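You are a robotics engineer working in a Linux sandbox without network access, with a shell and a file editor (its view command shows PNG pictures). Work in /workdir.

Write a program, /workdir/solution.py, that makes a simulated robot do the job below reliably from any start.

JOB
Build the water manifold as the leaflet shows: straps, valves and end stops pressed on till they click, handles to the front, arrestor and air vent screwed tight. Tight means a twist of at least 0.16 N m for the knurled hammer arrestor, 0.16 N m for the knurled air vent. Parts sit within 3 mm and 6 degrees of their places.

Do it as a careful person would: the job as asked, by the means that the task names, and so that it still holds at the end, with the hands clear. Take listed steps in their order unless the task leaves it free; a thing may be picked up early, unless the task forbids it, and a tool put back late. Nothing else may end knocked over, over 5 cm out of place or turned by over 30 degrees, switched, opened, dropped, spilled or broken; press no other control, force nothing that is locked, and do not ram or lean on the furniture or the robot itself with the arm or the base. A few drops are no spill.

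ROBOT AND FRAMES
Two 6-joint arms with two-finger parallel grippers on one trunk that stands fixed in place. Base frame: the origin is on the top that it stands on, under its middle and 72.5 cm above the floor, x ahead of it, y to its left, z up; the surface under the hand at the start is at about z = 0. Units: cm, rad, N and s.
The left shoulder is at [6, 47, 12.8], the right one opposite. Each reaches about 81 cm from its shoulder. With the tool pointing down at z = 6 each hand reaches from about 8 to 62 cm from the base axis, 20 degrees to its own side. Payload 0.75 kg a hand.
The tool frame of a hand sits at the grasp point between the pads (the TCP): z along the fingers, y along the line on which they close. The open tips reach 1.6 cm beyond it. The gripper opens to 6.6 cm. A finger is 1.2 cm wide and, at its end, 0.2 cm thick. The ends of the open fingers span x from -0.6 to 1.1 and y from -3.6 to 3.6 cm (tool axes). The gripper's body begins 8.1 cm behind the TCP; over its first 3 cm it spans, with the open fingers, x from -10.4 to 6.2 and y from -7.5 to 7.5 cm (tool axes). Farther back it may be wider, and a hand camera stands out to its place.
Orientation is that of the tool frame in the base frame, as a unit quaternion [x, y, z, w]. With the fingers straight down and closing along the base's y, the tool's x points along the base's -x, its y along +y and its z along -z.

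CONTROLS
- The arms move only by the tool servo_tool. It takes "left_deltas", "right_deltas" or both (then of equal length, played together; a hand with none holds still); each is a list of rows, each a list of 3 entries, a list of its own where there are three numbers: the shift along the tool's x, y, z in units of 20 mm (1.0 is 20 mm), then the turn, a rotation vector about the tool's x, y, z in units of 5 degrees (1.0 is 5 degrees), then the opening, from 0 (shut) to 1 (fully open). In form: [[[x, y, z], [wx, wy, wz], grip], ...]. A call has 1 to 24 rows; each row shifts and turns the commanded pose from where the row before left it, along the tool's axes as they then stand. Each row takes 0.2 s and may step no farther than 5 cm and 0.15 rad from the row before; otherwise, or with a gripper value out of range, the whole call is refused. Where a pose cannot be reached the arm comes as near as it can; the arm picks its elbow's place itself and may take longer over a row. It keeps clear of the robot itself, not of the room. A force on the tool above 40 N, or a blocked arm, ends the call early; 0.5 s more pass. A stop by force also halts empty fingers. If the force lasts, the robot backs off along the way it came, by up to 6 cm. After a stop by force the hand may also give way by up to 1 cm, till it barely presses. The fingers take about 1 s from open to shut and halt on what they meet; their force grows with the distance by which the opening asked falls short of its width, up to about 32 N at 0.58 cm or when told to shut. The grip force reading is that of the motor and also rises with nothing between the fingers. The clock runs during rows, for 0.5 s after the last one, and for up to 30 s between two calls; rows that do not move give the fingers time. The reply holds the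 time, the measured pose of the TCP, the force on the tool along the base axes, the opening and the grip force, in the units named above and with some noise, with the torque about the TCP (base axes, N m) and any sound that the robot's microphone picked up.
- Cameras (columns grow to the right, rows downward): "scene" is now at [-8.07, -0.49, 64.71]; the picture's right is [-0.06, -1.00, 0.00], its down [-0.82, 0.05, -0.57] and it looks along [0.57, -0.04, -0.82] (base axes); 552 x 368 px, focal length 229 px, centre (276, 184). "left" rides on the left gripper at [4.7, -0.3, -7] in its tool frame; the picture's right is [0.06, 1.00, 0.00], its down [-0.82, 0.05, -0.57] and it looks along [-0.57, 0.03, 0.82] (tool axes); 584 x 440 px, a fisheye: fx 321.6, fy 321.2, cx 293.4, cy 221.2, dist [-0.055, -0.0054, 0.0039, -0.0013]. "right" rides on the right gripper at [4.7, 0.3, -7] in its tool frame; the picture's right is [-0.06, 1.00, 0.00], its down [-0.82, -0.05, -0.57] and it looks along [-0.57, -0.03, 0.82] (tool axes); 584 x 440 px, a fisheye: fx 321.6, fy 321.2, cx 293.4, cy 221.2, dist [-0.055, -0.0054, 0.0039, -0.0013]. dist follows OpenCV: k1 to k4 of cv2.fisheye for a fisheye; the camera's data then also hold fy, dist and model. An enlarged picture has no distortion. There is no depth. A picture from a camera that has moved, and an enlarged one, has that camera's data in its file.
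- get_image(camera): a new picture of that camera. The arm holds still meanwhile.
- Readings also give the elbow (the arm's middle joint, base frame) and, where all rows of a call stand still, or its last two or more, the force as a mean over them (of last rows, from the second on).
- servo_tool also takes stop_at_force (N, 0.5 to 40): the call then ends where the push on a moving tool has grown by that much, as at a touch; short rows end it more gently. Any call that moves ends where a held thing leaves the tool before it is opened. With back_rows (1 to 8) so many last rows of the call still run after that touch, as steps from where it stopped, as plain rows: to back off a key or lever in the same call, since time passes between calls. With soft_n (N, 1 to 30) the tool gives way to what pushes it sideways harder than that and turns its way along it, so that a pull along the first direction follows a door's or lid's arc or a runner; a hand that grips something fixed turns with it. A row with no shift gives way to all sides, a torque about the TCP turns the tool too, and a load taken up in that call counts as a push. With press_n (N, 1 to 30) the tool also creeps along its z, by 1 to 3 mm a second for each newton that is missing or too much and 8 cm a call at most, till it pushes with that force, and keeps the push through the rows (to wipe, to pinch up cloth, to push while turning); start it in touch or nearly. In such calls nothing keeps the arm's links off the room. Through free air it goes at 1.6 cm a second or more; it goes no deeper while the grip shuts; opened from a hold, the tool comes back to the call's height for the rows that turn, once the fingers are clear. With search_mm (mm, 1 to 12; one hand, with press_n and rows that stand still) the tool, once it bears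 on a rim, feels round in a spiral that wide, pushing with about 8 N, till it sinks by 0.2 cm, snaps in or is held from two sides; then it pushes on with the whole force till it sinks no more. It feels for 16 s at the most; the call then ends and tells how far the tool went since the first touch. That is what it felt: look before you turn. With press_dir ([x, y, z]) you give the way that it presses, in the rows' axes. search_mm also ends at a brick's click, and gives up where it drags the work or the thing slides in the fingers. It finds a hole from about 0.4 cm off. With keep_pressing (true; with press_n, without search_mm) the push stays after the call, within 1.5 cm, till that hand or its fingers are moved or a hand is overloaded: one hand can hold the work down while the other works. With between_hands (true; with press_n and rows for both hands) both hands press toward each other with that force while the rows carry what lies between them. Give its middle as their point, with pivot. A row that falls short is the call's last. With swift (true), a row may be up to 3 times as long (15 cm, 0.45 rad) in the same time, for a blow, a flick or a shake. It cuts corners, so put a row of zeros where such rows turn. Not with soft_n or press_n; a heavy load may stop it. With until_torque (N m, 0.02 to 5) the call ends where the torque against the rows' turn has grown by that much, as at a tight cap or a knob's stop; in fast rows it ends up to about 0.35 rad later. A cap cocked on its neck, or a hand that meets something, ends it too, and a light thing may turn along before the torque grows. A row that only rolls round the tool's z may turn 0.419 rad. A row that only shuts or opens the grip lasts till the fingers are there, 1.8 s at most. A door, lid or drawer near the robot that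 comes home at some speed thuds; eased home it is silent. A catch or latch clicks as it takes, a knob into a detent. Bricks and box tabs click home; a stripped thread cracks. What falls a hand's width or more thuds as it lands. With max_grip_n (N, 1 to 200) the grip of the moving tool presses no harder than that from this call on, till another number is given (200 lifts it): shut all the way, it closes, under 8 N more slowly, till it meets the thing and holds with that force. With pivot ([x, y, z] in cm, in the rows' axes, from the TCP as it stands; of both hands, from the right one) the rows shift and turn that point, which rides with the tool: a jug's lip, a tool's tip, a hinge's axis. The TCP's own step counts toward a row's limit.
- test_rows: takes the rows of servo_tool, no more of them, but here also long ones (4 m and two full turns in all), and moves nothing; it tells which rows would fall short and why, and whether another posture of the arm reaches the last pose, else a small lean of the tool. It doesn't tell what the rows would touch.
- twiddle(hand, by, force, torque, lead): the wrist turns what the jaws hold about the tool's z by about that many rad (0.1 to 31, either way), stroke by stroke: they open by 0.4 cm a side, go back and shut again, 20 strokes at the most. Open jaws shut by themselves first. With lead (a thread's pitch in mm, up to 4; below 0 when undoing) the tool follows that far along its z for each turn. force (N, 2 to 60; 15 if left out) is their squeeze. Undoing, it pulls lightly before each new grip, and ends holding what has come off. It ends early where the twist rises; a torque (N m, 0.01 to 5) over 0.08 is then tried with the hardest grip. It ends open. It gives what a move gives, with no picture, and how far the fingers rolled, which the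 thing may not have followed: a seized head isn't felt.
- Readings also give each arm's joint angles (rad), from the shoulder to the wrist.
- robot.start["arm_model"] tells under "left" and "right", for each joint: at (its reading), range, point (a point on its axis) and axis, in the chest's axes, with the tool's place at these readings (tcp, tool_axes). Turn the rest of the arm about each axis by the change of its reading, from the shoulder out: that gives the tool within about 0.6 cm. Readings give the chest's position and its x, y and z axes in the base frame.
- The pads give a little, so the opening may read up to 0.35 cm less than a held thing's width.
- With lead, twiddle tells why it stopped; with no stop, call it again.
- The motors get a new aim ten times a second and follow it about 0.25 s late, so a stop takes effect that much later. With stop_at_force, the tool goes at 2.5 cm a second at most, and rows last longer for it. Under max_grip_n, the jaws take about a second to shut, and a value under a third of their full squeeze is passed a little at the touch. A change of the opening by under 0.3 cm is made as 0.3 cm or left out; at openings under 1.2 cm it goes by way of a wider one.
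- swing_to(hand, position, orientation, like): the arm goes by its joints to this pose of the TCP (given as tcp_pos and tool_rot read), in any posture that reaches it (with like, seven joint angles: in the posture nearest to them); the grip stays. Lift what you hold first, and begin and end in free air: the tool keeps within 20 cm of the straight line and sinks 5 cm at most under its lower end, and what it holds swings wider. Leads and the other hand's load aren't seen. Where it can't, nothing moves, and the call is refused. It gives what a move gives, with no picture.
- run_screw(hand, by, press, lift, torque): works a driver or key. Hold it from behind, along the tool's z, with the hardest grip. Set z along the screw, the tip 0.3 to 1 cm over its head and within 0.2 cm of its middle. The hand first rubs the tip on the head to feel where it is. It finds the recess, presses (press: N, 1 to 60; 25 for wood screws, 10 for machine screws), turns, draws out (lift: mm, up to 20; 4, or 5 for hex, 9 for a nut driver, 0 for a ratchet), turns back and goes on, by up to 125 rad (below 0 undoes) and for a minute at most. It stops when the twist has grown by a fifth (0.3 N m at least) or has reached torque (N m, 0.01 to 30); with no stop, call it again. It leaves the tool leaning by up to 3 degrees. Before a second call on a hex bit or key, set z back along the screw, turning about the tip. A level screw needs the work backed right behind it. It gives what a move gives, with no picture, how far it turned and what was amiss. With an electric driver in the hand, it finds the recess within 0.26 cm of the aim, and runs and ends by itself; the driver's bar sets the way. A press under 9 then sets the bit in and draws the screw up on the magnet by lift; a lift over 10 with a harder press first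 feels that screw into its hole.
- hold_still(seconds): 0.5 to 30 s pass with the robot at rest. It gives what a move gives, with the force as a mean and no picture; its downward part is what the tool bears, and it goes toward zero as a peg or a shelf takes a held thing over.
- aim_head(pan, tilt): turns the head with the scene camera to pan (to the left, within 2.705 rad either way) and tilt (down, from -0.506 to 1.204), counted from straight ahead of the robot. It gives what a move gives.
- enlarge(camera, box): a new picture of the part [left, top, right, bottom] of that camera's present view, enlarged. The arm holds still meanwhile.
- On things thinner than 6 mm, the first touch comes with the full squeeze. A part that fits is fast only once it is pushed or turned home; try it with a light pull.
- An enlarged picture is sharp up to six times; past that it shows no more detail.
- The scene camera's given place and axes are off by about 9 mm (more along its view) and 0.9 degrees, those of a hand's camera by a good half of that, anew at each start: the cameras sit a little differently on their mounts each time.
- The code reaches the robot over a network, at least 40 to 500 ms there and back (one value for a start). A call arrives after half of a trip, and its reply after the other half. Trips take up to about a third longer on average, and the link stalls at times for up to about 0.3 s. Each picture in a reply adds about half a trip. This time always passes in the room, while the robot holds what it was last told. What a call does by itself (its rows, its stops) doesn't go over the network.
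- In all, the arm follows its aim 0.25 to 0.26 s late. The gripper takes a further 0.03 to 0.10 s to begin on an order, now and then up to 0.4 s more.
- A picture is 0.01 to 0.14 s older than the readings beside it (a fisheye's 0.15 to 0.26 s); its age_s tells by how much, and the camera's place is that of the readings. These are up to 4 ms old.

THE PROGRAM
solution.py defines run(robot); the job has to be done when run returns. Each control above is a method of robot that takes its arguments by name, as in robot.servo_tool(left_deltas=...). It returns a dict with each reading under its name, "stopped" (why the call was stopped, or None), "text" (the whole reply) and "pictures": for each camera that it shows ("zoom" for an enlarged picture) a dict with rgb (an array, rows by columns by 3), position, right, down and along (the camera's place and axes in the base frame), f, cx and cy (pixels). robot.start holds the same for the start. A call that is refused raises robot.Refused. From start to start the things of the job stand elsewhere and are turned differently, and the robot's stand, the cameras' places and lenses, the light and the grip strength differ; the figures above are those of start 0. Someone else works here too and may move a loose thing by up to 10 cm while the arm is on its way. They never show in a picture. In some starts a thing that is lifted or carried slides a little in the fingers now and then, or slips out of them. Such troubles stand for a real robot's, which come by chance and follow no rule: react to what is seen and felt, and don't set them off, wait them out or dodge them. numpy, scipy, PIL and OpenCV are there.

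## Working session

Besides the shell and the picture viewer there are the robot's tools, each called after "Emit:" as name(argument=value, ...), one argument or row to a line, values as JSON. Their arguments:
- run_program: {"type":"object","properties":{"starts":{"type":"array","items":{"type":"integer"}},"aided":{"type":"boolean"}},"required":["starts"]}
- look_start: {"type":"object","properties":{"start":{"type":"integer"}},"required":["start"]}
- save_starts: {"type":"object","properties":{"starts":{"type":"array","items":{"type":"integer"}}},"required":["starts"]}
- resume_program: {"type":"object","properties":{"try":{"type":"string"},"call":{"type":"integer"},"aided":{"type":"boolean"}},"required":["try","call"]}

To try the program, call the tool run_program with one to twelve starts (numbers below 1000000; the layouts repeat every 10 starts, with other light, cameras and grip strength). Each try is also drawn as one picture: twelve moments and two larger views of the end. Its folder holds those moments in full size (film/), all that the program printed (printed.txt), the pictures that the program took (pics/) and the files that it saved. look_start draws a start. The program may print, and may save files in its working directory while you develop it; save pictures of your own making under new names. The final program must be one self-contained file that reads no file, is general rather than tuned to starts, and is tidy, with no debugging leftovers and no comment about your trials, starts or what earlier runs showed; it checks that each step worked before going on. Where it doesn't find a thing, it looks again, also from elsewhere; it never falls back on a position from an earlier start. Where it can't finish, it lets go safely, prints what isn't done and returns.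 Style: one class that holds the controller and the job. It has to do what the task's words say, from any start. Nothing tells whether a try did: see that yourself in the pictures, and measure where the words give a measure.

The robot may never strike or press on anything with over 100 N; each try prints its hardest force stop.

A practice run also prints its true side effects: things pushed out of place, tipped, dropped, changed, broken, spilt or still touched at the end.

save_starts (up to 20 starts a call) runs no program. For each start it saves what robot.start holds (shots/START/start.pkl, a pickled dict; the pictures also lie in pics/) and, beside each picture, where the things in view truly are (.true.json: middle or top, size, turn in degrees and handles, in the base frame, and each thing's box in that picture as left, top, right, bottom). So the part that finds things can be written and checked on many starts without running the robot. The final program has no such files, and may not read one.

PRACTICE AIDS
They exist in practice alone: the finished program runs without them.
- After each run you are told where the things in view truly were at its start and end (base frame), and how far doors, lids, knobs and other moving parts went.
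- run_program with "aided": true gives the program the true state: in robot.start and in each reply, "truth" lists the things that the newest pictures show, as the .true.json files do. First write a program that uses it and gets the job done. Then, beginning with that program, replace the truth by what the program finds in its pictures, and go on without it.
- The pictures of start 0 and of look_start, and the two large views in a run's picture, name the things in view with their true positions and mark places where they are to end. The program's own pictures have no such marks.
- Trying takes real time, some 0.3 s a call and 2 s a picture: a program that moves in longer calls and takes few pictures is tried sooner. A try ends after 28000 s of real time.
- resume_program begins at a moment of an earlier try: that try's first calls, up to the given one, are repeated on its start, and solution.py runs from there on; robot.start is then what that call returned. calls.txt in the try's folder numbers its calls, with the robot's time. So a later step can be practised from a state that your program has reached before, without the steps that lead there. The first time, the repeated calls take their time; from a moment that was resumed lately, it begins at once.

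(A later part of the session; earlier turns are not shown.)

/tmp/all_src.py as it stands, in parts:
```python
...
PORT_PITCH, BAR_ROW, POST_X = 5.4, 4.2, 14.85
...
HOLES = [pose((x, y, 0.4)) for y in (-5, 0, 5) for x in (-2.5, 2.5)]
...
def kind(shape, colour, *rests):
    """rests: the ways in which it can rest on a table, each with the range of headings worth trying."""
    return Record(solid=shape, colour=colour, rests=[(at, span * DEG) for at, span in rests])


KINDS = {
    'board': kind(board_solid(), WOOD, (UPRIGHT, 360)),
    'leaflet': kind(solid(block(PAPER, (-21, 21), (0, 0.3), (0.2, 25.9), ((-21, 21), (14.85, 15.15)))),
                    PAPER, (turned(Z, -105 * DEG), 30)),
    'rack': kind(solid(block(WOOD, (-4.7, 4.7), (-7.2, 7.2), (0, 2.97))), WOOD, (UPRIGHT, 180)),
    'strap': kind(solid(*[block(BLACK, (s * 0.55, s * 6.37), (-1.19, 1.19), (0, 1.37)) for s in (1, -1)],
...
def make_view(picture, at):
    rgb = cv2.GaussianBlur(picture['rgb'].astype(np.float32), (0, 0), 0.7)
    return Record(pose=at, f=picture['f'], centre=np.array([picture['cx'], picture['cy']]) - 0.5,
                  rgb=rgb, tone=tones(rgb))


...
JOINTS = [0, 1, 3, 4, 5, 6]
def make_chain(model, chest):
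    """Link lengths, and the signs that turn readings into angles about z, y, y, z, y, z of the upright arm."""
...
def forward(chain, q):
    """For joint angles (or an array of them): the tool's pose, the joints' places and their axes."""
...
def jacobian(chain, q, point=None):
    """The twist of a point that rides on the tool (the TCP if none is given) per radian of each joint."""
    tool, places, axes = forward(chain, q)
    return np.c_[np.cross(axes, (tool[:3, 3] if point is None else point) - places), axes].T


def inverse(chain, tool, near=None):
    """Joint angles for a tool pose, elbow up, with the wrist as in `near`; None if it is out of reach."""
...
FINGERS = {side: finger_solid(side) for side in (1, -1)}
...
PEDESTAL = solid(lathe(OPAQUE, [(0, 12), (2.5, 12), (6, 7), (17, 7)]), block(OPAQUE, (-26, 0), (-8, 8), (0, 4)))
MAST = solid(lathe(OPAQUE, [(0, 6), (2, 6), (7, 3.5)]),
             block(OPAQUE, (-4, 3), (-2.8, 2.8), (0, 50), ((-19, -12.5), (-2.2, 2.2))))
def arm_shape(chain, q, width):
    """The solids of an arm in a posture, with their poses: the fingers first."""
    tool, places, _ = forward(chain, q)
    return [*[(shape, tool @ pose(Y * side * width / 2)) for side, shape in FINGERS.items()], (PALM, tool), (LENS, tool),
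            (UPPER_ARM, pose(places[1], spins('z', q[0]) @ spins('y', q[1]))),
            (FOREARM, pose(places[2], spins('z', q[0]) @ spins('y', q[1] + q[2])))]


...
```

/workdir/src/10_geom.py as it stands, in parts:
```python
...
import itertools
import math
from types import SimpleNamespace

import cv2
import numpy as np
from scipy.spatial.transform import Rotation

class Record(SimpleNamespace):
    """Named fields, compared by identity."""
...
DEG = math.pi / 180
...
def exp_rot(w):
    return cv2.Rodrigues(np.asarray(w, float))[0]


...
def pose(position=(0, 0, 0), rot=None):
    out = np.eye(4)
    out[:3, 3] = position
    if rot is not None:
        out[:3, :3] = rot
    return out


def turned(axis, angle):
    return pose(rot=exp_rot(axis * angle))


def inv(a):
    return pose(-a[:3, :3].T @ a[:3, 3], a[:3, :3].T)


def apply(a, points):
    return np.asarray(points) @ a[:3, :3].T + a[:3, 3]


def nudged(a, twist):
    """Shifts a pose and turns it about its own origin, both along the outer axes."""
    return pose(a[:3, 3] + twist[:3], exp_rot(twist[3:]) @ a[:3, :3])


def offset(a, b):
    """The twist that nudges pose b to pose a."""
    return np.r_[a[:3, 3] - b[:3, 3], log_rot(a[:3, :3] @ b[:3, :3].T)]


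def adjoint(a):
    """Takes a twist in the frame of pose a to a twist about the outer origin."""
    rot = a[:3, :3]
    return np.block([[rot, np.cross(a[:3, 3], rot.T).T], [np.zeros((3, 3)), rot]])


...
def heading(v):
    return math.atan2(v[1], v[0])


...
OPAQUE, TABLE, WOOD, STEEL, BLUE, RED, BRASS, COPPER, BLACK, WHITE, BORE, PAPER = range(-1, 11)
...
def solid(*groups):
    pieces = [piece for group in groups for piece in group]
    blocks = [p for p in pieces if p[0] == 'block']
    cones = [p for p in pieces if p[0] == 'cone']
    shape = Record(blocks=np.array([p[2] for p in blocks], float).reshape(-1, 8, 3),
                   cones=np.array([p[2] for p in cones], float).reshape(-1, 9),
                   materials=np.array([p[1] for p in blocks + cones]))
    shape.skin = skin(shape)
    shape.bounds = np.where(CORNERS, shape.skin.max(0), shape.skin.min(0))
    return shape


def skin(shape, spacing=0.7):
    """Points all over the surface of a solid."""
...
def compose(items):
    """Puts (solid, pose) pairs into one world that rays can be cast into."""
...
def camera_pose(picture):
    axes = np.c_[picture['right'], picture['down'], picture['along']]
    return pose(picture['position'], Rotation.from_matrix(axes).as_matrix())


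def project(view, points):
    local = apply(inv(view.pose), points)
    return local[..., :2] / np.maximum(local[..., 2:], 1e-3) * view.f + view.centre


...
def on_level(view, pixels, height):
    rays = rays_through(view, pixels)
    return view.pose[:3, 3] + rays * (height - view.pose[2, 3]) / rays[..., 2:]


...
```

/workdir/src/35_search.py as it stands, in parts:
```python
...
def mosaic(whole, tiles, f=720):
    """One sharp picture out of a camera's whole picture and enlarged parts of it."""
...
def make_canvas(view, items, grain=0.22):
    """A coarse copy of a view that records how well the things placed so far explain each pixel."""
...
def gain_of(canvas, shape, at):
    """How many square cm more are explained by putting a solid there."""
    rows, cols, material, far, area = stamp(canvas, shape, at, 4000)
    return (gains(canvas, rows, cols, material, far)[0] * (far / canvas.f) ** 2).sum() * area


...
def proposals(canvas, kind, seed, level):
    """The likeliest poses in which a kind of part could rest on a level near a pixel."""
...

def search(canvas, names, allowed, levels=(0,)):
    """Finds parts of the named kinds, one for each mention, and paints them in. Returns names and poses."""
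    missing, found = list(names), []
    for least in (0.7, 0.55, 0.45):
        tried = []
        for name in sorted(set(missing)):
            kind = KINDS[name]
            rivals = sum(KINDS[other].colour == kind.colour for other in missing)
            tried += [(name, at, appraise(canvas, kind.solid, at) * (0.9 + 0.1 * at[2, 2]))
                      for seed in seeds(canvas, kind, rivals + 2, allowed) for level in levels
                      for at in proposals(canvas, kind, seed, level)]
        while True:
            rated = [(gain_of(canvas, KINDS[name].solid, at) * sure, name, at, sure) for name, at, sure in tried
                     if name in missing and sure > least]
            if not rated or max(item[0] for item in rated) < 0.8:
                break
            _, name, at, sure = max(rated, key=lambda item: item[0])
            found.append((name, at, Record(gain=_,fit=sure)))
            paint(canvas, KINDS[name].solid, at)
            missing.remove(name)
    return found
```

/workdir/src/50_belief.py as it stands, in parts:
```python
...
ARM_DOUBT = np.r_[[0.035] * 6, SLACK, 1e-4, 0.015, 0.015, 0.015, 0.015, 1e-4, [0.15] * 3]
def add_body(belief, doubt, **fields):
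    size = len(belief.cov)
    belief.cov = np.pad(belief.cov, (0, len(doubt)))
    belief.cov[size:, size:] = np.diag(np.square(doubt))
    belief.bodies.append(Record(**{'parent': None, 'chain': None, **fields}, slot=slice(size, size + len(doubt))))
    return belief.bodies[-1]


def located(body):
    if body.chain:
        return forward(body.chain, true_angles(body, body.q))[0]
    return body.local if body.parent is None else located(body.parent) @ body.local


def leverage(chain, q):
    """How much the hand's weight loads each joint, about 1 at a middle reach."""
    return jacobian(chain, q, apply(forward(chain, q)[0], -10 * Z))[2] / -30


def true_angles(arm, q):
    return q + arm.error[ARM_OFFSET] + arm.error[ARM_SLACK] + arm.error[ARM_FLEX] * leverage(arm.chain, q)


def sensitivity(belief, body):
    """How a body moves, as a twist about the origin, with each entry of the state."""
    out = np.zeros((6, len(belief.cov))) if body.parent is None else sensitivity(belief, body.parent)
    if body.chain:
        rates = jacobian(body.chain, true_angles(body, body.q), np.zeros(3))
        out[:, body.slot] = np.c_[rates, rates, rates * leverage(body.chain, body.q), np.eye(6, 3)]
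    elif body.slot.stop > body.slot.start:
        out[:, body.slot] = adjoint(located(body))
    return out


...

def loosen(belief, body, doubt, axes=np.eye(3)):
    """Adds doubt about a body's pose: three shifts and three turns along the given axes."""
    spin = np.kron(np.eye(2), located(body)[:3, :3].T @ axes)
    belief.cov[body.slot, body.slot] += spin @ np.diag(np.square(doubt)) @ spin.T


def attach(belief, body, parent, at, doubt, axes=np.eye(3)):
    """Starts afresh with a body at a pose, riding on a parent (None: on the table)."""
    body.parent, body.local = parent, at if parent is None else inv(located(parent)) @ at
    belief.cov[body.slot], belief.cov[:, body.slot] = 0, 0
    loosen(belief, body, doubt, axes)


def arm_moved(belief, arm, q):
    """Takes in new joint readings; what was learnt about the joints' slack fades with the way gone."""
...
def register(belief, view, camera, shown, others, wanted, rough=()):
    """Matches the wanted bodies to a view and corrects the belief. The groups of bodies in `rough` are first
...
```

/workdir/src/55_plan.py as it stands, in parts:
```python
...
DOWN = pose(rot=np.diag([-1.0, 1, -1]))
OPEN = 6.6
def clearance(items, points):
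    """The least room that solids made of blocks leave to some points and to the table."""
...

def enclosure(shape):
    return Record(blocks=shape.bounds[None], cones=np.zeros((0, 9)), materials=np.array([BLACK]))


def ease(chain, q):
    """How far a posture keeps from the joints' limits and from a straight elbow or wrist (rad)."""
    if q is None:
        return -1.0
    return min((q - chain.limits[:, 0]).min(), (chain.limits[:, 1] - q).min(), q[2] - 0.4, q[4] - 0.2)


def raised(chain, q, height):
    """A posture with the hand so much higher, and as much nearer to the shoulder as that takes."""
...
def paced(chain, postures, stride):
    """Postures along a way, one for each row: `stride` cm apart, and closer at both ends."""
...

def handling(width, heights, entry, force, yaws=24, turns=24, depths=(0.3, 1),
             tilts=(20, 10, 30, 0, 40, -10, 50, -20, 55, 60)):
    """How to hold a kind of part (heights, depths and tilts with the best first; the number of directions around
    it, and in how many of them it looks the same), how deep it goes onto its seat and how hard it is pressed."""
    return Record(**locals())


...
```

```bash
cd /workdir; cut -c1-230 runs/023_start0/printed.txt | head -34
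```

```text
[363 523s] blue pipe 1.4305552830994992 ('left', 30, 8, 0.3, 12, 14)
[373 546s] lifted left tcp [43.01 27.17 12.39]  F [-0.1 -0.1 -1.8] T [-0.03, -0.05, -0.03] w 1.43 32.0
   in hand [ 0.09  0.01 -0.11  0.45  0.65  0.25]
[375 550s] hover left tcp [35.61 -5.96 23.32] ('off', [-0.44, 0.04, 0.32, -1.26, -0.14, -0.3]) F [ 2.9 -6.6  2.2] T [0.03, 0.02, -0.03] w 1.43 32.1
   in hand [-0.09 -0.01 -0.18  0.44 -0.52  0.26]
[377 552s] low left tcp [35.99 -6.08 20.62] ('off', [-0.02, -0.13, -0.02, 0.07, 0.63, 0.08]) F [0.5 0.7 2.1] T [0.03, 0.06, 0.03] w 1.43 32.1
[383 558s] settled left tcp [35.99 -6.02 20.47] ('off', [-0.02, -0.06, 2.63, -0.08, 0.02, -0.05]) F [ 1.1 -2.4  0.7] T [0.08, 0.03, 0.03] w 1.43 32.0
[384 560s] h2.4 left tcp [35.93 -5.96 19.97] ('off', [-0.08, -0.0, 2.14, 0.13, 0.21, -0.05]) F [ 4.5 -5.8  1.6] T [0.02, 0.0, -0.01] w 1.43 32.3
[385 579s]   > servo_tool  the left tool went since the first touch: [0.21, -0.18, -0.13]
[385 579s] press28 left tcp [36.23 -6.13 17.8 ] ('off', [0.23, -0.17, -0.04, -2.66, -1.18, -0.43]) F [-3.4  4.6  9.1] T [0.08, 0.04, 0.04] w 1.43 32.1
[386 579s] looked left tcp [36.2  -6.12 17.7 ] ('off', [0.18, -0.17, -0.01, -2.02, -0.83, -0.35]) F [-3.4  4.6  9.1] T [0.08, 0.04, 0.04] w 1.43 32.1
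[387 582s]   > servo_tool  heard: snap
[387 582s] press30 left tcp [36.65 -6.8  16.18] ('off', [0.64, -0.85, -1.53, -5.87, -3.13, 0.45]) F [-0.7 -1.8 23.7] T [0.32, 0.26, 0.0] w 1.14 32.2
[388 583s] unloaded left tcp [36.63 -6.86 16.2 ]  F [-0.2  0.6  0.3] T [0.09, 0.01, -0.01] w 1.14 32.2
[389 584s] open left tcp [36.59 -6.89 16.22]  F [-0.8  0.6 -1.1] T [0.03, 0.02, 0.05] w 2.44 0.1
   on parent [   1.69    0.96    2.46    9.06    2.6  -149.29]
[391 586s] CHECKPOINT p0 call 391
[391 586s] blue pipe 1.01613008570901 ('left', 20, 8, 0.3, 17, 9)
[401 603s] lifted left tcp [43.17 32.15 13.24]  F [-0.4 -0.1 -2.3] T [0.0, -0.08, 0.02] w 1.43 32.1
   in hand [-0.05 -0.11  0.16 -0.19 -0.58 -0.39]
[403 608s] hover left tcp [36.24 -0.7  23.48] ('off', [0.05, -0.09, 0.05, -0.22, -0.03, 0.07]) F [ 4.1 -7.   3. ] T [0.02, 0.04, -0.01] w 1.43 32.5
   in hand [-0.04 -0.08  0.2  -0.12 -0.52 -0.35]
[405 610s] low left tcp [36.19 -0.6  21.13] ('off', [0.01, -0.01, 0.07, 0.05, 0.14, 0.11]) F [ 3.7 -4.6  2.1] T [0.09, 0.02, 0.01] w 1.43 32.3
[407 612s] settled left tcp [36.14 -0.58 20.86] ('off', [-0.04, 0.01, 2.6, -0.0, 0.04, -0.07]) F [ 3.7 -4.7  2.5] T [0.05, 0.08, 0.05] w 1.43 32.6
[408 613s] h2.4 left tcp [36.17 -0.53 20.39] ('off', [-0.01, 0.05, 2.13, 0.15, -0.01, -0.05]) F [ 2.6 -3.6  1.7] T [0.08, 0.03, -0.02] w 1.43 31.9
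[409 632s]   > servo_tool  the left tool went since the first touch: [0.21, -0.24, -0.12]
[409 632s] press28 left tcp [36.31 -0.82 18.01] ('off', [0.13, -0.23, -0.25, -1.8, -0.8, -0.94]) F [-3.3  2.1  9. ] T [0.13, 0.12, 0.07] w 1.43 31.7
[410 632s] looked left tcp [36.32 -0.86 17.96] ('off', [0.19, -0.36, -0.19, -0.6, 0.04, -0.71]) F [-3.3  2.1  9. ] T [0.13, 0.12, 0.07] w 1.43 31.7
[411 636s]   > servo_tool  heard: snap
[411 636s] press30 left tcp [36.71 -1.26 17.1 ] ('off', [0.58, -0.75, -1.04, -4.29, -2.13, 0.28]) F [-5.2  5.8 24.1] T [0.08, 0.19, -0.02] w 1.43 32.0
[412 636s] unloaded left tcp [36.61 -1.25 17.06]  F [-0.4  2.1 -0.3] T [0.02, -0.04, -0.01] w 1.43 31.9
[413 638s] open left tcp [36.55 -1.29 17.09]  F [-0.5  1.2 -0.9] T [0.01, 0.0, 0.04] w 2.44 0.0
   on parent [  1.37   0.91   2.94  -3.16  -4.47 135.18]
[415 640s] CHECKPOINT p1 call 415
```

```bash
cd /workdir; cp -r src /tmp/src_old; python3 - <<'E'
import re
def sub(f,a,b,n=1):
    s=open(f).read(); assert s.count(a)>=1,(f,a); open(f,'w').write(s.replace(a,b) if n==0 else s.replace(a,b,n))
# geometry: merged solids
sub('src/10_geom.py','''    shape = Record(blocks=np.array([p[2] for p in blocks], float).reshape(-1, 8, 3),
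                   cones=np.array([p[2] for p in cones], float).reshape(-1, 9),
                   materials=np.array([p[1] for p in blocks + cones]))
    shape.skin = skin(shape)
''','''    return make_solid(np.array([p[2] for p in blocks], float).reshape(-1, 8, 3),
                      np.array([p[2] for p in cones], float).reshape(-1, 9), np.array([p[1] for p in blocks + cones]))


def make_solid(blocks, cones, materials):
    shape = Record(blocks=blocks, cones=cones, materials=materials)
    shape.skin = skin(shape)
''')
sub('src/10_geom.py','import math\n','import math\nfrom collections import Counter\n')
sub('src/10_geom.py','from scipy.spatial.transform','from scipy.spatial import cKDTree\nfrom scipy.spatial.transform')
sub('src/35_search.py','found.append((name, at, Record(gain=_,fit=sure)))','found.append((name, at))')
sub('src/35_search.py','''def search(canvas, names, allowed, levels=(0,)):
    """Finds parts of the named kinds, one for each mention, and paints them in. Returns names and poses."""
    missing, found = list(names), []
''','''def search(canvas, names, possible, levels):
    """Finds parts of the named kinds, one for each mention, and paints them in. Returns names and poses.
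    possible(points, level) tells where on a level something can rest."""
    missing, found = list(names), []
    allowed = possible(on_level(canvas, np.stack(np.meshgrid(*map(np.arange, canvas.depth.shape[1::-1])), -1), 2), 0)
''')
sub('src/35_search.py','''                      for at in proposals(canvas, kind, seed, level)]''','''                      if level == 0 or possible(on_level(canvas, seed, level + 1), level)
                      for at in proposals(canvas, kind, seed, level) if possible(at[:3, 3], level)]''')
sub('src/50_belief.py','''def loosen(belief, body, doubt, axes=np.eye(3)):
    """Adds doubt about a body's pose: three shifts and three turns along the given axes."""
    spin = np.kron(np.eye(2), located(body)[:3, :3].T @ axes)
    belief.cov[body.slot, body.slot] += spin @ np.diag(np.square(doubt)) @ spin.T


def attach(belief, body, parent, at, doubt, axes=np.eye(3)):
''','''def loosen(belief, body, doubt, frame=None):
    """Adds doubt about a body's pose: three shifts and three turns in a frame, or else about its middle."""
    at = located(body)
    rates = adjoint(inv(at) @ (pose(middle_of(body)) if frame is None else frame))
    belief.cov[body.slot, body.slot] += rates @ np.diag(np.square(doubt)) @ rates.T


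def attach(belief, body, parent, at, doubt, frame=None):
''')
sub('src/50_belief.py','''    loosen(belief, body, doubt, axes)
''','''    loosen(belief, body, doubt, frame)


def memo(belief):
    """A copy of all that matching a picture may change."""
    return belief.cov.copy(), [(body, dict(vars(body)), body.chain and body.chain.shoulder) for body in belief.bodies]


def recall(belief, saved):
    belief.cov = saved[0].copy()
    for body, fields, shoulder in saved[1]:
        vars(body).update(fields)
        if body.chain:
            body.chain.shoulder = shoulder
''')
sub('src/50_belief.py','''def leverage(chain, q):''','''def middle_of(body):
    return apply(located(body), body.solid.bounds.mean(0))


def rides_on(body, other):
    return body is other or body.parent is not None and rides_on(body.parent, other)


def leverage(chain, q):''')
s=open('src/55_plan.py').read()
s=s[:s.index('def handling(')]+'''# ---------------------------------------------------------------- the leaflet's plan

def handling(width, heights, entry, force, **others):
    """How a kind of part is held and fitted.

    width: between the pads. heights, depths, tilts: of the grasp, the best first. yaws: the number of directions
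    tried around it. turns: in how many of those it looks the same. entry: how high over its place it meets its
    seat. force: how hard it is pressed."""
    usual = dict(yaws=24, turns=24, depths=(0.3, 1), tilts=(20, 10, 0, 30, -10, 35), clicks=False, screwed=False,
                 both_ends=False)
    return Record(**{**usual, **others}, width=width, heights=heights, entry=entry, force=force)


ANY_TILT = (20, 10, 30, 0, 40, -10, 50, -20, 55, 60)
HANDLING = {
    'bar': handling(2.56, (2.1,), 1.2, 6, yaws=2, turns=1, tilts=(0, 10, 20, -10, 30, -20, 40, -30)),
    'strap': handling(2.38, (1.5,), 1.3, 26, yaws=2, turns=2, tilts=(10, 0, 20, -10, 30, -20), clicks=True),
    'vent': handling(3.56, (4.6,), 1.3, 6, tilts=(0,), depths=(0,), screwed=True),
    'arrestor': handling(2.66, (7.5, 6), 1.3, 6, tilts=(0,), depths=(0,), screwed=True),
    'valve': handling(2.68, (4.4, 5.3, 6), 2.2, 26, turns=1, clicks=True, both_ends=True),
    'stop': handling(2.66, (1.8, 2.4), 2.2, 26, clicks=True),
    'pipe': handling(1.54, (5.5, 7, 8), 2.2, 12, tilts=ANY_TILT, both_ends=True)}


def handling_of(thing):
    return HANDLING[thing.name.split()[-1]]


def make_seat(name, base, at):
    """A place for a part: on the part in another seat, or else on the table."""
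    return Record(name=name, base=base, at=at, part=None, done=False)


def place_of(seat):
    return seat.at if seat.base is None else located(seat.base.part) @ seat.at


def leaflet_seats():
    """All seats, in the order of the leaflet's steps."""
    def port(name, bar, number, height=2.55):
        return make_seat(name, bar, pose(((number - 3) * PORT_PITCH, 0, height)))

    board = make_seat('board', None, pose())
    blue = make_seat('blue bar', board, pose((0, BAR_ROW, 2.9)))
    red = make_seat('red bar', board, pose((0, -BAR_ROW, 2.9)))
    straps = [make_seat('strap', board, pose((x, 0, 5.5)) @ turned(Z, math.pi / 2)) for x in (POST_X, -POST_X)]
    blue_valves = [port('blue valve', blue, number) for number in (4, 3, 2, 1)]
    red_valves = [port('red valve', red, number) for number in (1, 2)]
    return [board, blue, red, *straps, port('vent', red, 5, 2.7), port('arrestor', blue, 5, 2.7),
            *blue_valves, *red_valves, port('end stop', red, 3), port('end stop', red, 4),
            *[make_seat('blue pipe', valve, pose(Z * 3.95)) for valve in blue_valves],
            *[make_seat('red pipe', valve, pose(Z * 3.95)) for valve in red_valves[::-1]]]
'''
open('src/55_plan.py','w').write(s)
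E
cat > src/60_control.py <<'E'


# ---------------------------------------------------------------- the controller and the job

ON_TABLE = np.array([1, 1, 0.02, 0.004, 0.004, 0.15])
WIDE = (100, 0, 484, 330)  # the part of a hand camera's picture that is enlarged
TIGHT = 0.3  # N m, well over what is asked


class Setback(Exception):
    """A step did not go as planned and has to be taken anew."""


class ManifoldBuilder:
    def __init__(self, robot):
        self.robot = robot
        self.belief = Record(cov=np.zeros((0, 0)), bodies=[])
        self.parts, self.seats, self.refuted = [], leaflet_seats(), []
        self.clicked = False
        self.arms = [self.new_arm(side, robot.start) for side in ('left', 'right')]
        self.fixtures = [(MAST, pose())] + [(PEDESTAL, pose(arm.chain.shoulder * (1, 1, 0))) for arm in self.arms]
        self.head = add_body(self.belief, np.zeros(6), local=pose())
        self.scene = add_body(self.belief, [0.5, 0.5, 0.9] + [0.012] * 3, name='scene', parent=self.head, local=pose())
        self.take_in(robot.start)

    def new_arm(self, side, start):
        chain = make_chain(start['arm_model'][side], np.array(start['chest position']))
        q = np.array(start[f'{side}_joint angles'])[JOINTS] * chain.sign
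        arm = add_body(self.belief, ARM_DOUBT, side=side, nominal=chain, chain=Record(**vars(chain)), q=q,
                       error=np.zeros(len(ARM_DOUBT)), play=np.zeros((2, 6)), grip=OPEN, load=None, command=None,
                       parked=False)
        mount = inv(forward(chain, q)[0]) @ camera_pose(start['pictures'][side])
        arm.camera = add_body(self.belief, [0.35] * 3 + [0.006] * 3, name=side, parent=arm, local=mount)
        arm.fingers = [add_body(self.belief, [], name='finger', parent=arm, local=pose(), solid=shape)
                       for shape in FINGERS.values()]
        return arm

    # ------------------------------------------------------------ moving

    def call(self, control, **arguments):
        try:
            reply = getattr(self.robot, control)(**arguments)
        except self.robot.Refused as refusal:
            raise Setback(f'{control} was refused: {refusal}') from refusal
        if 't' in reply:
            self.take_in(reply)
        self.clicked |= any(sound in str(reply.get('heard')) for sound in ('snap', 'click'))
        return reply

    def take_in(self, reading):
        for arm in self.arms:
            q = np.array(reading[f'{arm.side}_joint angles'])[JOINTS] * arm.nominal.sign
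            rates = jacobian(arm.nominal, q)[:3]
            finer = reading[f'{arm.side}_tcp_pos'] - forward(arm.nominal, q)[0][:3, 3]
            arm_moved(self.belief, arm, q + rates.T @ np.linalg.solve(rates @ rates.T + 100 * np.eye(3), finer))
            arm.width, arm.twist = reading[f'{arm.side}_width'], reading[f'{arm.side}_ft_torque'][2]
            for finger, side in zip(arm.fingers, FINGERS):
                finger.local = pose(Y * side * arm.width / 2)

    def lead(self, arm, q, direction):
        """How far the command must lead each joint, against weight and friction, to move it in a direction."""
        load = leverage(arm.chain, q) * (0, 1, 1, 0, 0, 0)
        friction = np.maximum(0.005 + np.abs(load) * (0, 0.006, 0.003, 0, 0, 0) + arm.play[1], 0.002)
        return arm.play[0] - 0.011 * load + direction * friction

    def anchor(self, arm):
        """Commands the hand to stay where it is, which ends a push and makes the commanded pose known again."""
        aim = arm.q + self.lead(arm, arm.q, 0)
        arm.command = forward(arm.nominal, aim)[0]
        self.call('swing_to', hand=arm.side, position=arm.command[:3, 3].tolist(),
                  orientation=Rotation.from_matrix(arm.command[:3, :3]).as_quat().tolist(),
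                  like=np.insert(aim * arm.chain.sign, 2, 0).tolist())

    def send(self, arm, commands, **options):
        """Plays commanded poses as rows. Returns whether they were stopped."""
        rows = []
        for command in commands:
            step = offset(inv(arm.command) @ command, pose())
            most = 0.4 if np.abs(step[:5]).max() < 1e-9 else 0.145
            count = int(max(np.linalg.norm(step[:3]) / 4.5, np.linalg.norm(step[3:]) / most)) + 1
            for k in range(count):
                shift = exp_rot(-step[3:] * k / count) @ step[:3] / count
                rows.append([(shift / 2).round(7).tolist(), (step[3:] / count / (5 * DEG)).round(7).tolist(),
                             arm.grip / OPEN])
            arm.command = command
        arm.parked = False
        for first in range(0, len(rows), 24):
            if self.call('servo_tool', **{f'{arm.side}_deltas': rows[first:first + 24]}, **options)['stopped']:
                self.anchor(arm)
                return True
        return False

    def follow(self, arm, postures):
        """Takes the arm through true postures, allowing for the play of its joints and learning it."""
        if any(q is None for q in postures):
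            raise Setback('out of reach')
        at, commands = arm.q, []
        for q in postures:
            q = angles_as_read(arm, q)
            moving = np.abs(q - at) > 0.0007
            direction = np.sign(q - at) * moving
            at = np.where(moving, q, at)
            commands.append(forward(arm.nominal, at + self.lead(arm, at, direction))[0])
        if self.send(arm, commands + commands[-1:]):
            raise Setback('the arm was stopped on its way')
        missed = np.clip(at - arm.q, -0.02, 0.02) * moving
        arm.play += [0.65 * missed, 0.3 * missed * direction]

    def settle(self, arm, tool, within, points=(0, 0, 0)):
        """Corrects the arm until points that ride on the tool are where that pose would put them, above all sideways."""
        for attempt in range(7):
            error = (apply(located(arm), points) - apply(tool, points)) * (1, 1, 0.4)
            if np.linalg.norm(error, axis=-1).max() < within * (1 + attempt / 8):
                break
            self.follow(arm, [inverse(arm.chain, tool)])

    def glide(self, arm, tool):
        """Moves the hand along a straight line, as far as it reaches."""
        start = located(arm)
        way = offset(tool, start)
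        postures = [inverse(arm.chain, nudged(start, way * k)) for k in np.linspace(0, 1, 5)]
        postures = list(itertools.takewhile(lambda q: q is not None, postures))
        if len(postures) < 3:
            raise Setback('out of reach')
        self.follow(arm, paced(arm.chain, postures, 1.5))

    def obstacles(self, *without):
        things = [(part.solid, located(part)) for part in self.parts if part not in without]
        return np.concatenate([apply(at, shape.skin) for shape, at in things + self.fixtures])

    def travel(self, arm, tool):
        """Takes the hand to a pose, as high over the things on the table as need be. The other one makes way."""
        for other in self.arms:
            if other is not arm and not other.parked and other.command is not None:
                self.park(other)
        self.swing(arm, tool)

    def swing(self, arm, tool):
        start, goal = true_angles(arm, arm.q), inverse(arm.chain, tool)
        if goal is None:
            raise Setback('out of reach')
        points, best = self.obstacles(arm.load), (-np.inf, None)
        width = arm.width if arm.load else max(arm.width, arm.grip)
        ends = [room_at(arm.chain, q, width, points, arm.load) for q in (start, goal)]
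        for height in (0, 3, 6, 10, 15, 21):
            way = paced(arm.chain, [start, raised(arm.chain, start, height), raised(arm.chain, goal, height), goal], 1.5)
            steps = np.arange(len(way))
            needed = np.minimum(1.9, np.minimum(ends[0] + 0.25 * steps, ends[1] + 0.25 * steps[::-1]) - 0.3)
            spare = min(room_at(arm.chain, q, width, points, arm.load) - need for q, need in zip(way, needed))
            best = max(best, (spare, way), key=lambda item: item[0])
            if spare >= 0:
                break
        self.follow(arm, paced(arm.chain, [start, *best[1]], 3.5))

    def park(self, arm):
        if not arm.parked:
            self.swing(arm, pose((34, math.copysign(50, arm.chain.shoulder[1]), 28)) @ DOWN)
            arm.parked = True

    def set_grip(self, arm, width):
        arm.grip = min(width, OPEN)
        self.send(arm, [arm.command] * (3 if width else 4))

    def roll(self, arm, angle, step=0.39, **options):
        """Turns the last joint alone. Returns whether it was stopped."""
        count = math.ceil(abs(angle) / step) or 1
        return self.send(arm, [arm.command @ turned(Z, angle * (k + 1) / count) for k in range(count)], **options)

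    def press(self, arm, force, rows, **options):
        """Pushes straight down. The push lasts until the arm is anchored."""
        down = located(arm)[:3, :3].T @ -Z
        self.send(arm, [arm.command] * rows, press_n=force, press_dir=down.tolist(), **options)
E
cat > src/70_sense.py <<'E'

    # ------------------------------------------------------------ looking

    def picture(self, camera, box=None):
        if box is None:
            return self.call('get_image', camera=camera)['pictures'][camera]
        return self.call('enlarge', camera=camera, box=[int(v) for v in box])['pictures']['zoom']

    def hand_view(self, arm):
        return make_view(self.picture(arm.side, WIDE), located(arm.camera))

    def panorama(self):
        """A sharp view of the whole work area from the head."""
        whole = self.picture('scene')
        self.head.local = camera_pose(whole)
        corners = project(make_view(whole, self.head.local), [(-6, 40, 0), (-6, -40, 0), (58, 45, 10), (58, -45, 10)])
        low, high = np.maximum(corners.min(0), 0), np.minimum(corners.max(0), whole['rgb'].shape[1::-1])
        spans = [((a, (a + b) / 2 + 2), ((a + b) / 2 - 2, b)) for a, b in zip(low, high)]
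        tiles = [self.picture('scene', (xs[0], ys[0], xs[1], ys[1])) for xs, ys in itertools.product(*spans)]
        return make_view(mosaic(whole, tiles), located(self.scene))

    def hiding(self, camera):
        """The parts of the robot that may stand in a camera's way."""
        return self.fixtures + [item for arm in self.arms if arm.camera is not camera
                                for item in arm_shape(arm.chain, true_angles(arm, arm.q), arm.width)]

    def shown(self, camera):
        return self.parts + (camera.parent.fingers if camera.parent.chain else [])

    def canvas(self, view, camera, without=()):
        things = [(body.solid, located(body)) for body in self.shown(camera) if body not in without]
        return make_canvas(view, self.hiding(camera) + things)

    def match(self, view, camera, rough=()):
        """Brings the belief into line with a view; notes for each part how much shows and how well it matched."""
        shown = self.shown(camera)
        wanted = [body for body in shown if body.name != 'leaflet' or camera is self.scene]
        counts, shares = register(self.belief, view, camera, shown, self.hiding(camera), wanted, rough)
        for body, count, share in zip(shown, counts, shares):
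            body.seen, body.fit = count, share
        view.pose = located(camera)

    def family(self, part):
        return [other for other in self.parts if rides_on(other, part)]

    def agreement(self, part):
        """How well a part, with all that it bears, matched the last view; 1 if too little of it showed."""
        family = self.family(part)
        seen = sum(other.seen for other in family)
        return sum(other.seen * other.fit for other in family) / seen if seen > 12 else 1.0

    def unsettle(self, part, shift):
        """Allows for a part having slid by about so much, in the fingers or on what it stands on."""
        if part.parent in self.arms:
            loosen(self.belief, part, (shift, 0.02, shift, 0.005, shift / 4, 0.01), located(part.parent))
        else:
            size = np.ptp(part.solid.bounds, axis=0).max()
            loosen(self.belief, part, (shift, shift, 0.01, 0.002, 0.002, 2 * shift / size))

    def look(self, arm, *needed):
        """Matches a new picture of a hand's camera. The load and the needed parts are also sought farther off."""
        view = self.hand_view(arm)
        needed = [part for part in (arm.load, *needed) if part]
        for part in needed:
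            self.unsettle(part, 0.15 if part is arm.load else 0.04)
        before = memo(self.belief)
        self.match(view, arm.camera)
        for part in needed:
            score, after = self.agreement(part), memo(self.belief)
            if score < 0.9:
                recall(self.belief, before)
                self.unsettle(part, 0.8)
                self.match(view, arm.camera, [self.family(part)])
                if not score + 0.08 < self.agreement(part) < 1:
                    recall(self.belief, after)
        for part in needed:
            if self.agreement(part) < 0.42:
                recall(self.belief, before)
                if part is not arm.load and part.name != 'board':
                    self.refuted.append(middle_of(part))
                    self.forget(part)
                    self.seek(view, arm.camera)
                raise Setback(f'the {part.name} is not where it was thought to be')

    # ------------------------------------------------------------ finding the parts

    @property
    def board(self):
        return self.seats[0].part

    def missing(self):
        stock = Counter([seat.name for seat in self.seats] + ['rack', 'leaflet'])
        return list((stock - Counter(part.name for part in self.parts)).elements())

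    def add_part(self, name, at, parent, doubt):
        part = add_body(self.belief, np.zeros(6), name=name, solid=KINDS[name].solid, local=at, seen=0, fit=0)
        attach(self.belief, part, parent, at, doubt)
        self.parts.append(part)
        return part

    def forget(self, part):
        for other in self.family(part):
            self.parts.remove(other)
        for seat in self.seats:
            if seat.part not in self.parts:
                seat.part, seat.done = None, False
        for arm in self.arms:
            if arm.load is part:
                arm.load = None

    def seek(self, view, camera):
        """Searches a view for the parts that are missing, the large ones first."""
        def possible(points, level):
            if level:
                return (np.abs(apply(inv(located(self.board)), points)[..., :2]) < (18, 8.5)).all(-1)
            far, wide = (100, 30) if 'leaflet' in names else (66, 52)
            return (points[..., 0] > -12) & (points[..., 0] < far) & (np.abs(points[..., 1]) < wide)

        for group in (['board'], ['blue bar', 'red bar', 'rack'], ['leaflet'], HANDLING):
            names = [name for name in self.missing() if name in group or name.split()[-1] in group]
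            if not names:
                continue
            canvas = self.canvas(view, camera)
            for name, at in search(canvas, names, possible, (0, 1.8) if self.refuted and self.board else (0,)):
                middle = apply(at, KINDS[name].solid.bounds.mean(0))
                if camera is self.scene and any(np.linalg.norm(middle - spot) < 1.2 for spot in self.refuted):
                    continue
                part = self.add_part(name, at, None, ON_TABLE * (0.5 if group is HANDLING else 1.5))
                if name == 'board':
                    self.seats[0].part, self.seats[0].done = part, True
                if name == 'rack':
                    self.fill_rack(canvas, part)
            self.match(view, camera)

    def fill_rack(self, canvas, rack):
        """Tells which pipe stands in which hole."""
        options = [(gain_of(canvas, KINDS[name].solid, located(rack) @ hole), name, k)
                   for name in ('blue pipe', 'red pipe') for k, hole in enumerate(HOLES)]
        taken = set()
        for gain, name, k in sorted(options, reverse=True):
            if gain > 0 and k not in taken and name in self.missing():
                self.add_part(name, located(rack) @ HOLES[k], rack, (0.05, 0.05, 0.02, 0.01, 0.01, 0))
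                taken.add(k)

    def refind_board(self, view):
        """Finds the board, with all that is on it, near where it stood."""
        board, family = self.board, self.family(self.board)
        world = compose([(part.solid, inv(located(board)) @ located(part)) for part in family])
        whole = kind(make_solid(world.blocks, world.cones, world.material[:-1]), WOOD,
                     (turned(Z, heading(located(board)[:3, 0]) - 45 * DEG), 90))
        canvas = self.canvas(view, self.scene, family)
        at = proposals(canvas, whole, project(canvas, middle_of(board)).astype(int), 0)
        if at:
            attach(self.belief, board, None, at[0], ON_TABLE)
            self.match(view, self.scene)

    def survey(self):
        """Checks with the head's camera that all is where it is thought to be, and searches for what is not."""
        view = self.panorama()
        if self.parts:
            self.match(view, self.scene)
        if self.board and self.agreement(self.board) < 0.35:
            self.refind_board(view)
        fast = [seat.part for seat in self.seats if seat.done] + [arm.load for arm in self.arms]
        for part in list(self.parts):
            if part in self.parts and part not in fast and self.agreement(part) < 0.3:
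                self.forget(part)
        self.seek(view, self.scene)

    def viewpoint(self, arm, target, bearing):
        """A tool pose from which a hand's camera looks down at a point, as nearly as it can from that bearing."""
        points = self.obstacles()
        for turn, slant in itertools.product((0, 45, -45, 90, -90, 135, -135, 180), (15, 30)):
            camera = pose(target) @ turned(Z, bearing + turn * DEG) @ turned(Y, -slant * DEG) @ pose(Z * 33)
            tool = camera @ pose(rot=np.c_[-Y, -X, -Z]) @ inv(arm.camera.local)
            q = inverse(arm.chain, tool)
            if ease(arm.chain, q) > 0.1 and room_at(arm.chain, q, OPEN, points) > 1.9:
                return tool
        return None

    def hunt(self, name):
        """Looks for a missing part with the hands' cameras, all over the table and from two sides."""
        last = self.refuted[-1] if self.refuted else np.array([10, 0, 0])
        spots = [np.array([x, y, 0.0]) for x in (10, 28, 46) for y in (-32, -11, 11, 32)]
        spots.sort(key=lambda spot: np.linalg.norm(spot - last))
        for bearing, spot in itertools.product((0, math.pi), [last * (1, 1, 0)] + spots):
            if name not in self.missing():
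                return
            arm = self.arms[int(spot[1] < 0)]
            tool = self.viewpoint(arm, spot, bearing)
            if tool is not None and not arm.load:
                arm.grip = OPEN
                self.travel(arm, tool)
                view = self.hand_view(arm)
                self.match(view, arm.camera)
                self.seek(view, arm.camera)

    def calibrate(self, arm):
        """Lets a hand's camera see the table from two places, which shows how the arm's readings are off."""
        side = math.copysign(1, arm.chain.shoulder[1])
        arm.grip = OPEN
        self.travel(arm, pose((22, side * 14, 23)) @ turned(Z, -side * 50 * DEG) @ DOWN)
        self.match(self.hand_view(arm), arm.camera, [arm.fingers, self.parts])
        arm.grip = 3.6
        self.travel(arm, pose((24, side * 26, 18)) @ turned(Z, -side * 20 * DEG) @ turned(Y, -20 * DEG) @ DOWN)
        self.match(self.hand_view(arm), arm.camera)
E
python3 - <<'E'
def sub(f,a,b):
    s=open(f).read(); assert a in s,(f,a); open(f,'w').write(s.replace(a,b,1))
sub('/workdir/src/50_belief.py','''def sensitivity(''','''def angles_as_read(arm, q):
    return 2 * q - true_angles(arm, q) - (true_angles(arm, 2 * q - true_angles(arm, q)) - q)


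def sensitivity(''')
sub('/workdir/src/55_plan.py','''def enclosure(shape):
    return Record(blocks=shape.bounds[None], cones=np.zeros((0, 9)), materials=np.array([BLACK]))
''','''def room_at(chain, q, width, points, load=None):
    """The clearance of the hand and forearm in a posture, and of the box around a part that it carries."""
    *hand, _, forearm = arm_shape(chain, q, width)
    if load:
        box = Record(blocks=load.solid.bounds[None], cones=np.zeros((0, 9)), materials=np.array([BLACK]))
        hand.append((box, hand[-1][1] @ load.local))
    return clearance([*hand, forearm], points)
''')
E
```

```text
(no output)
```

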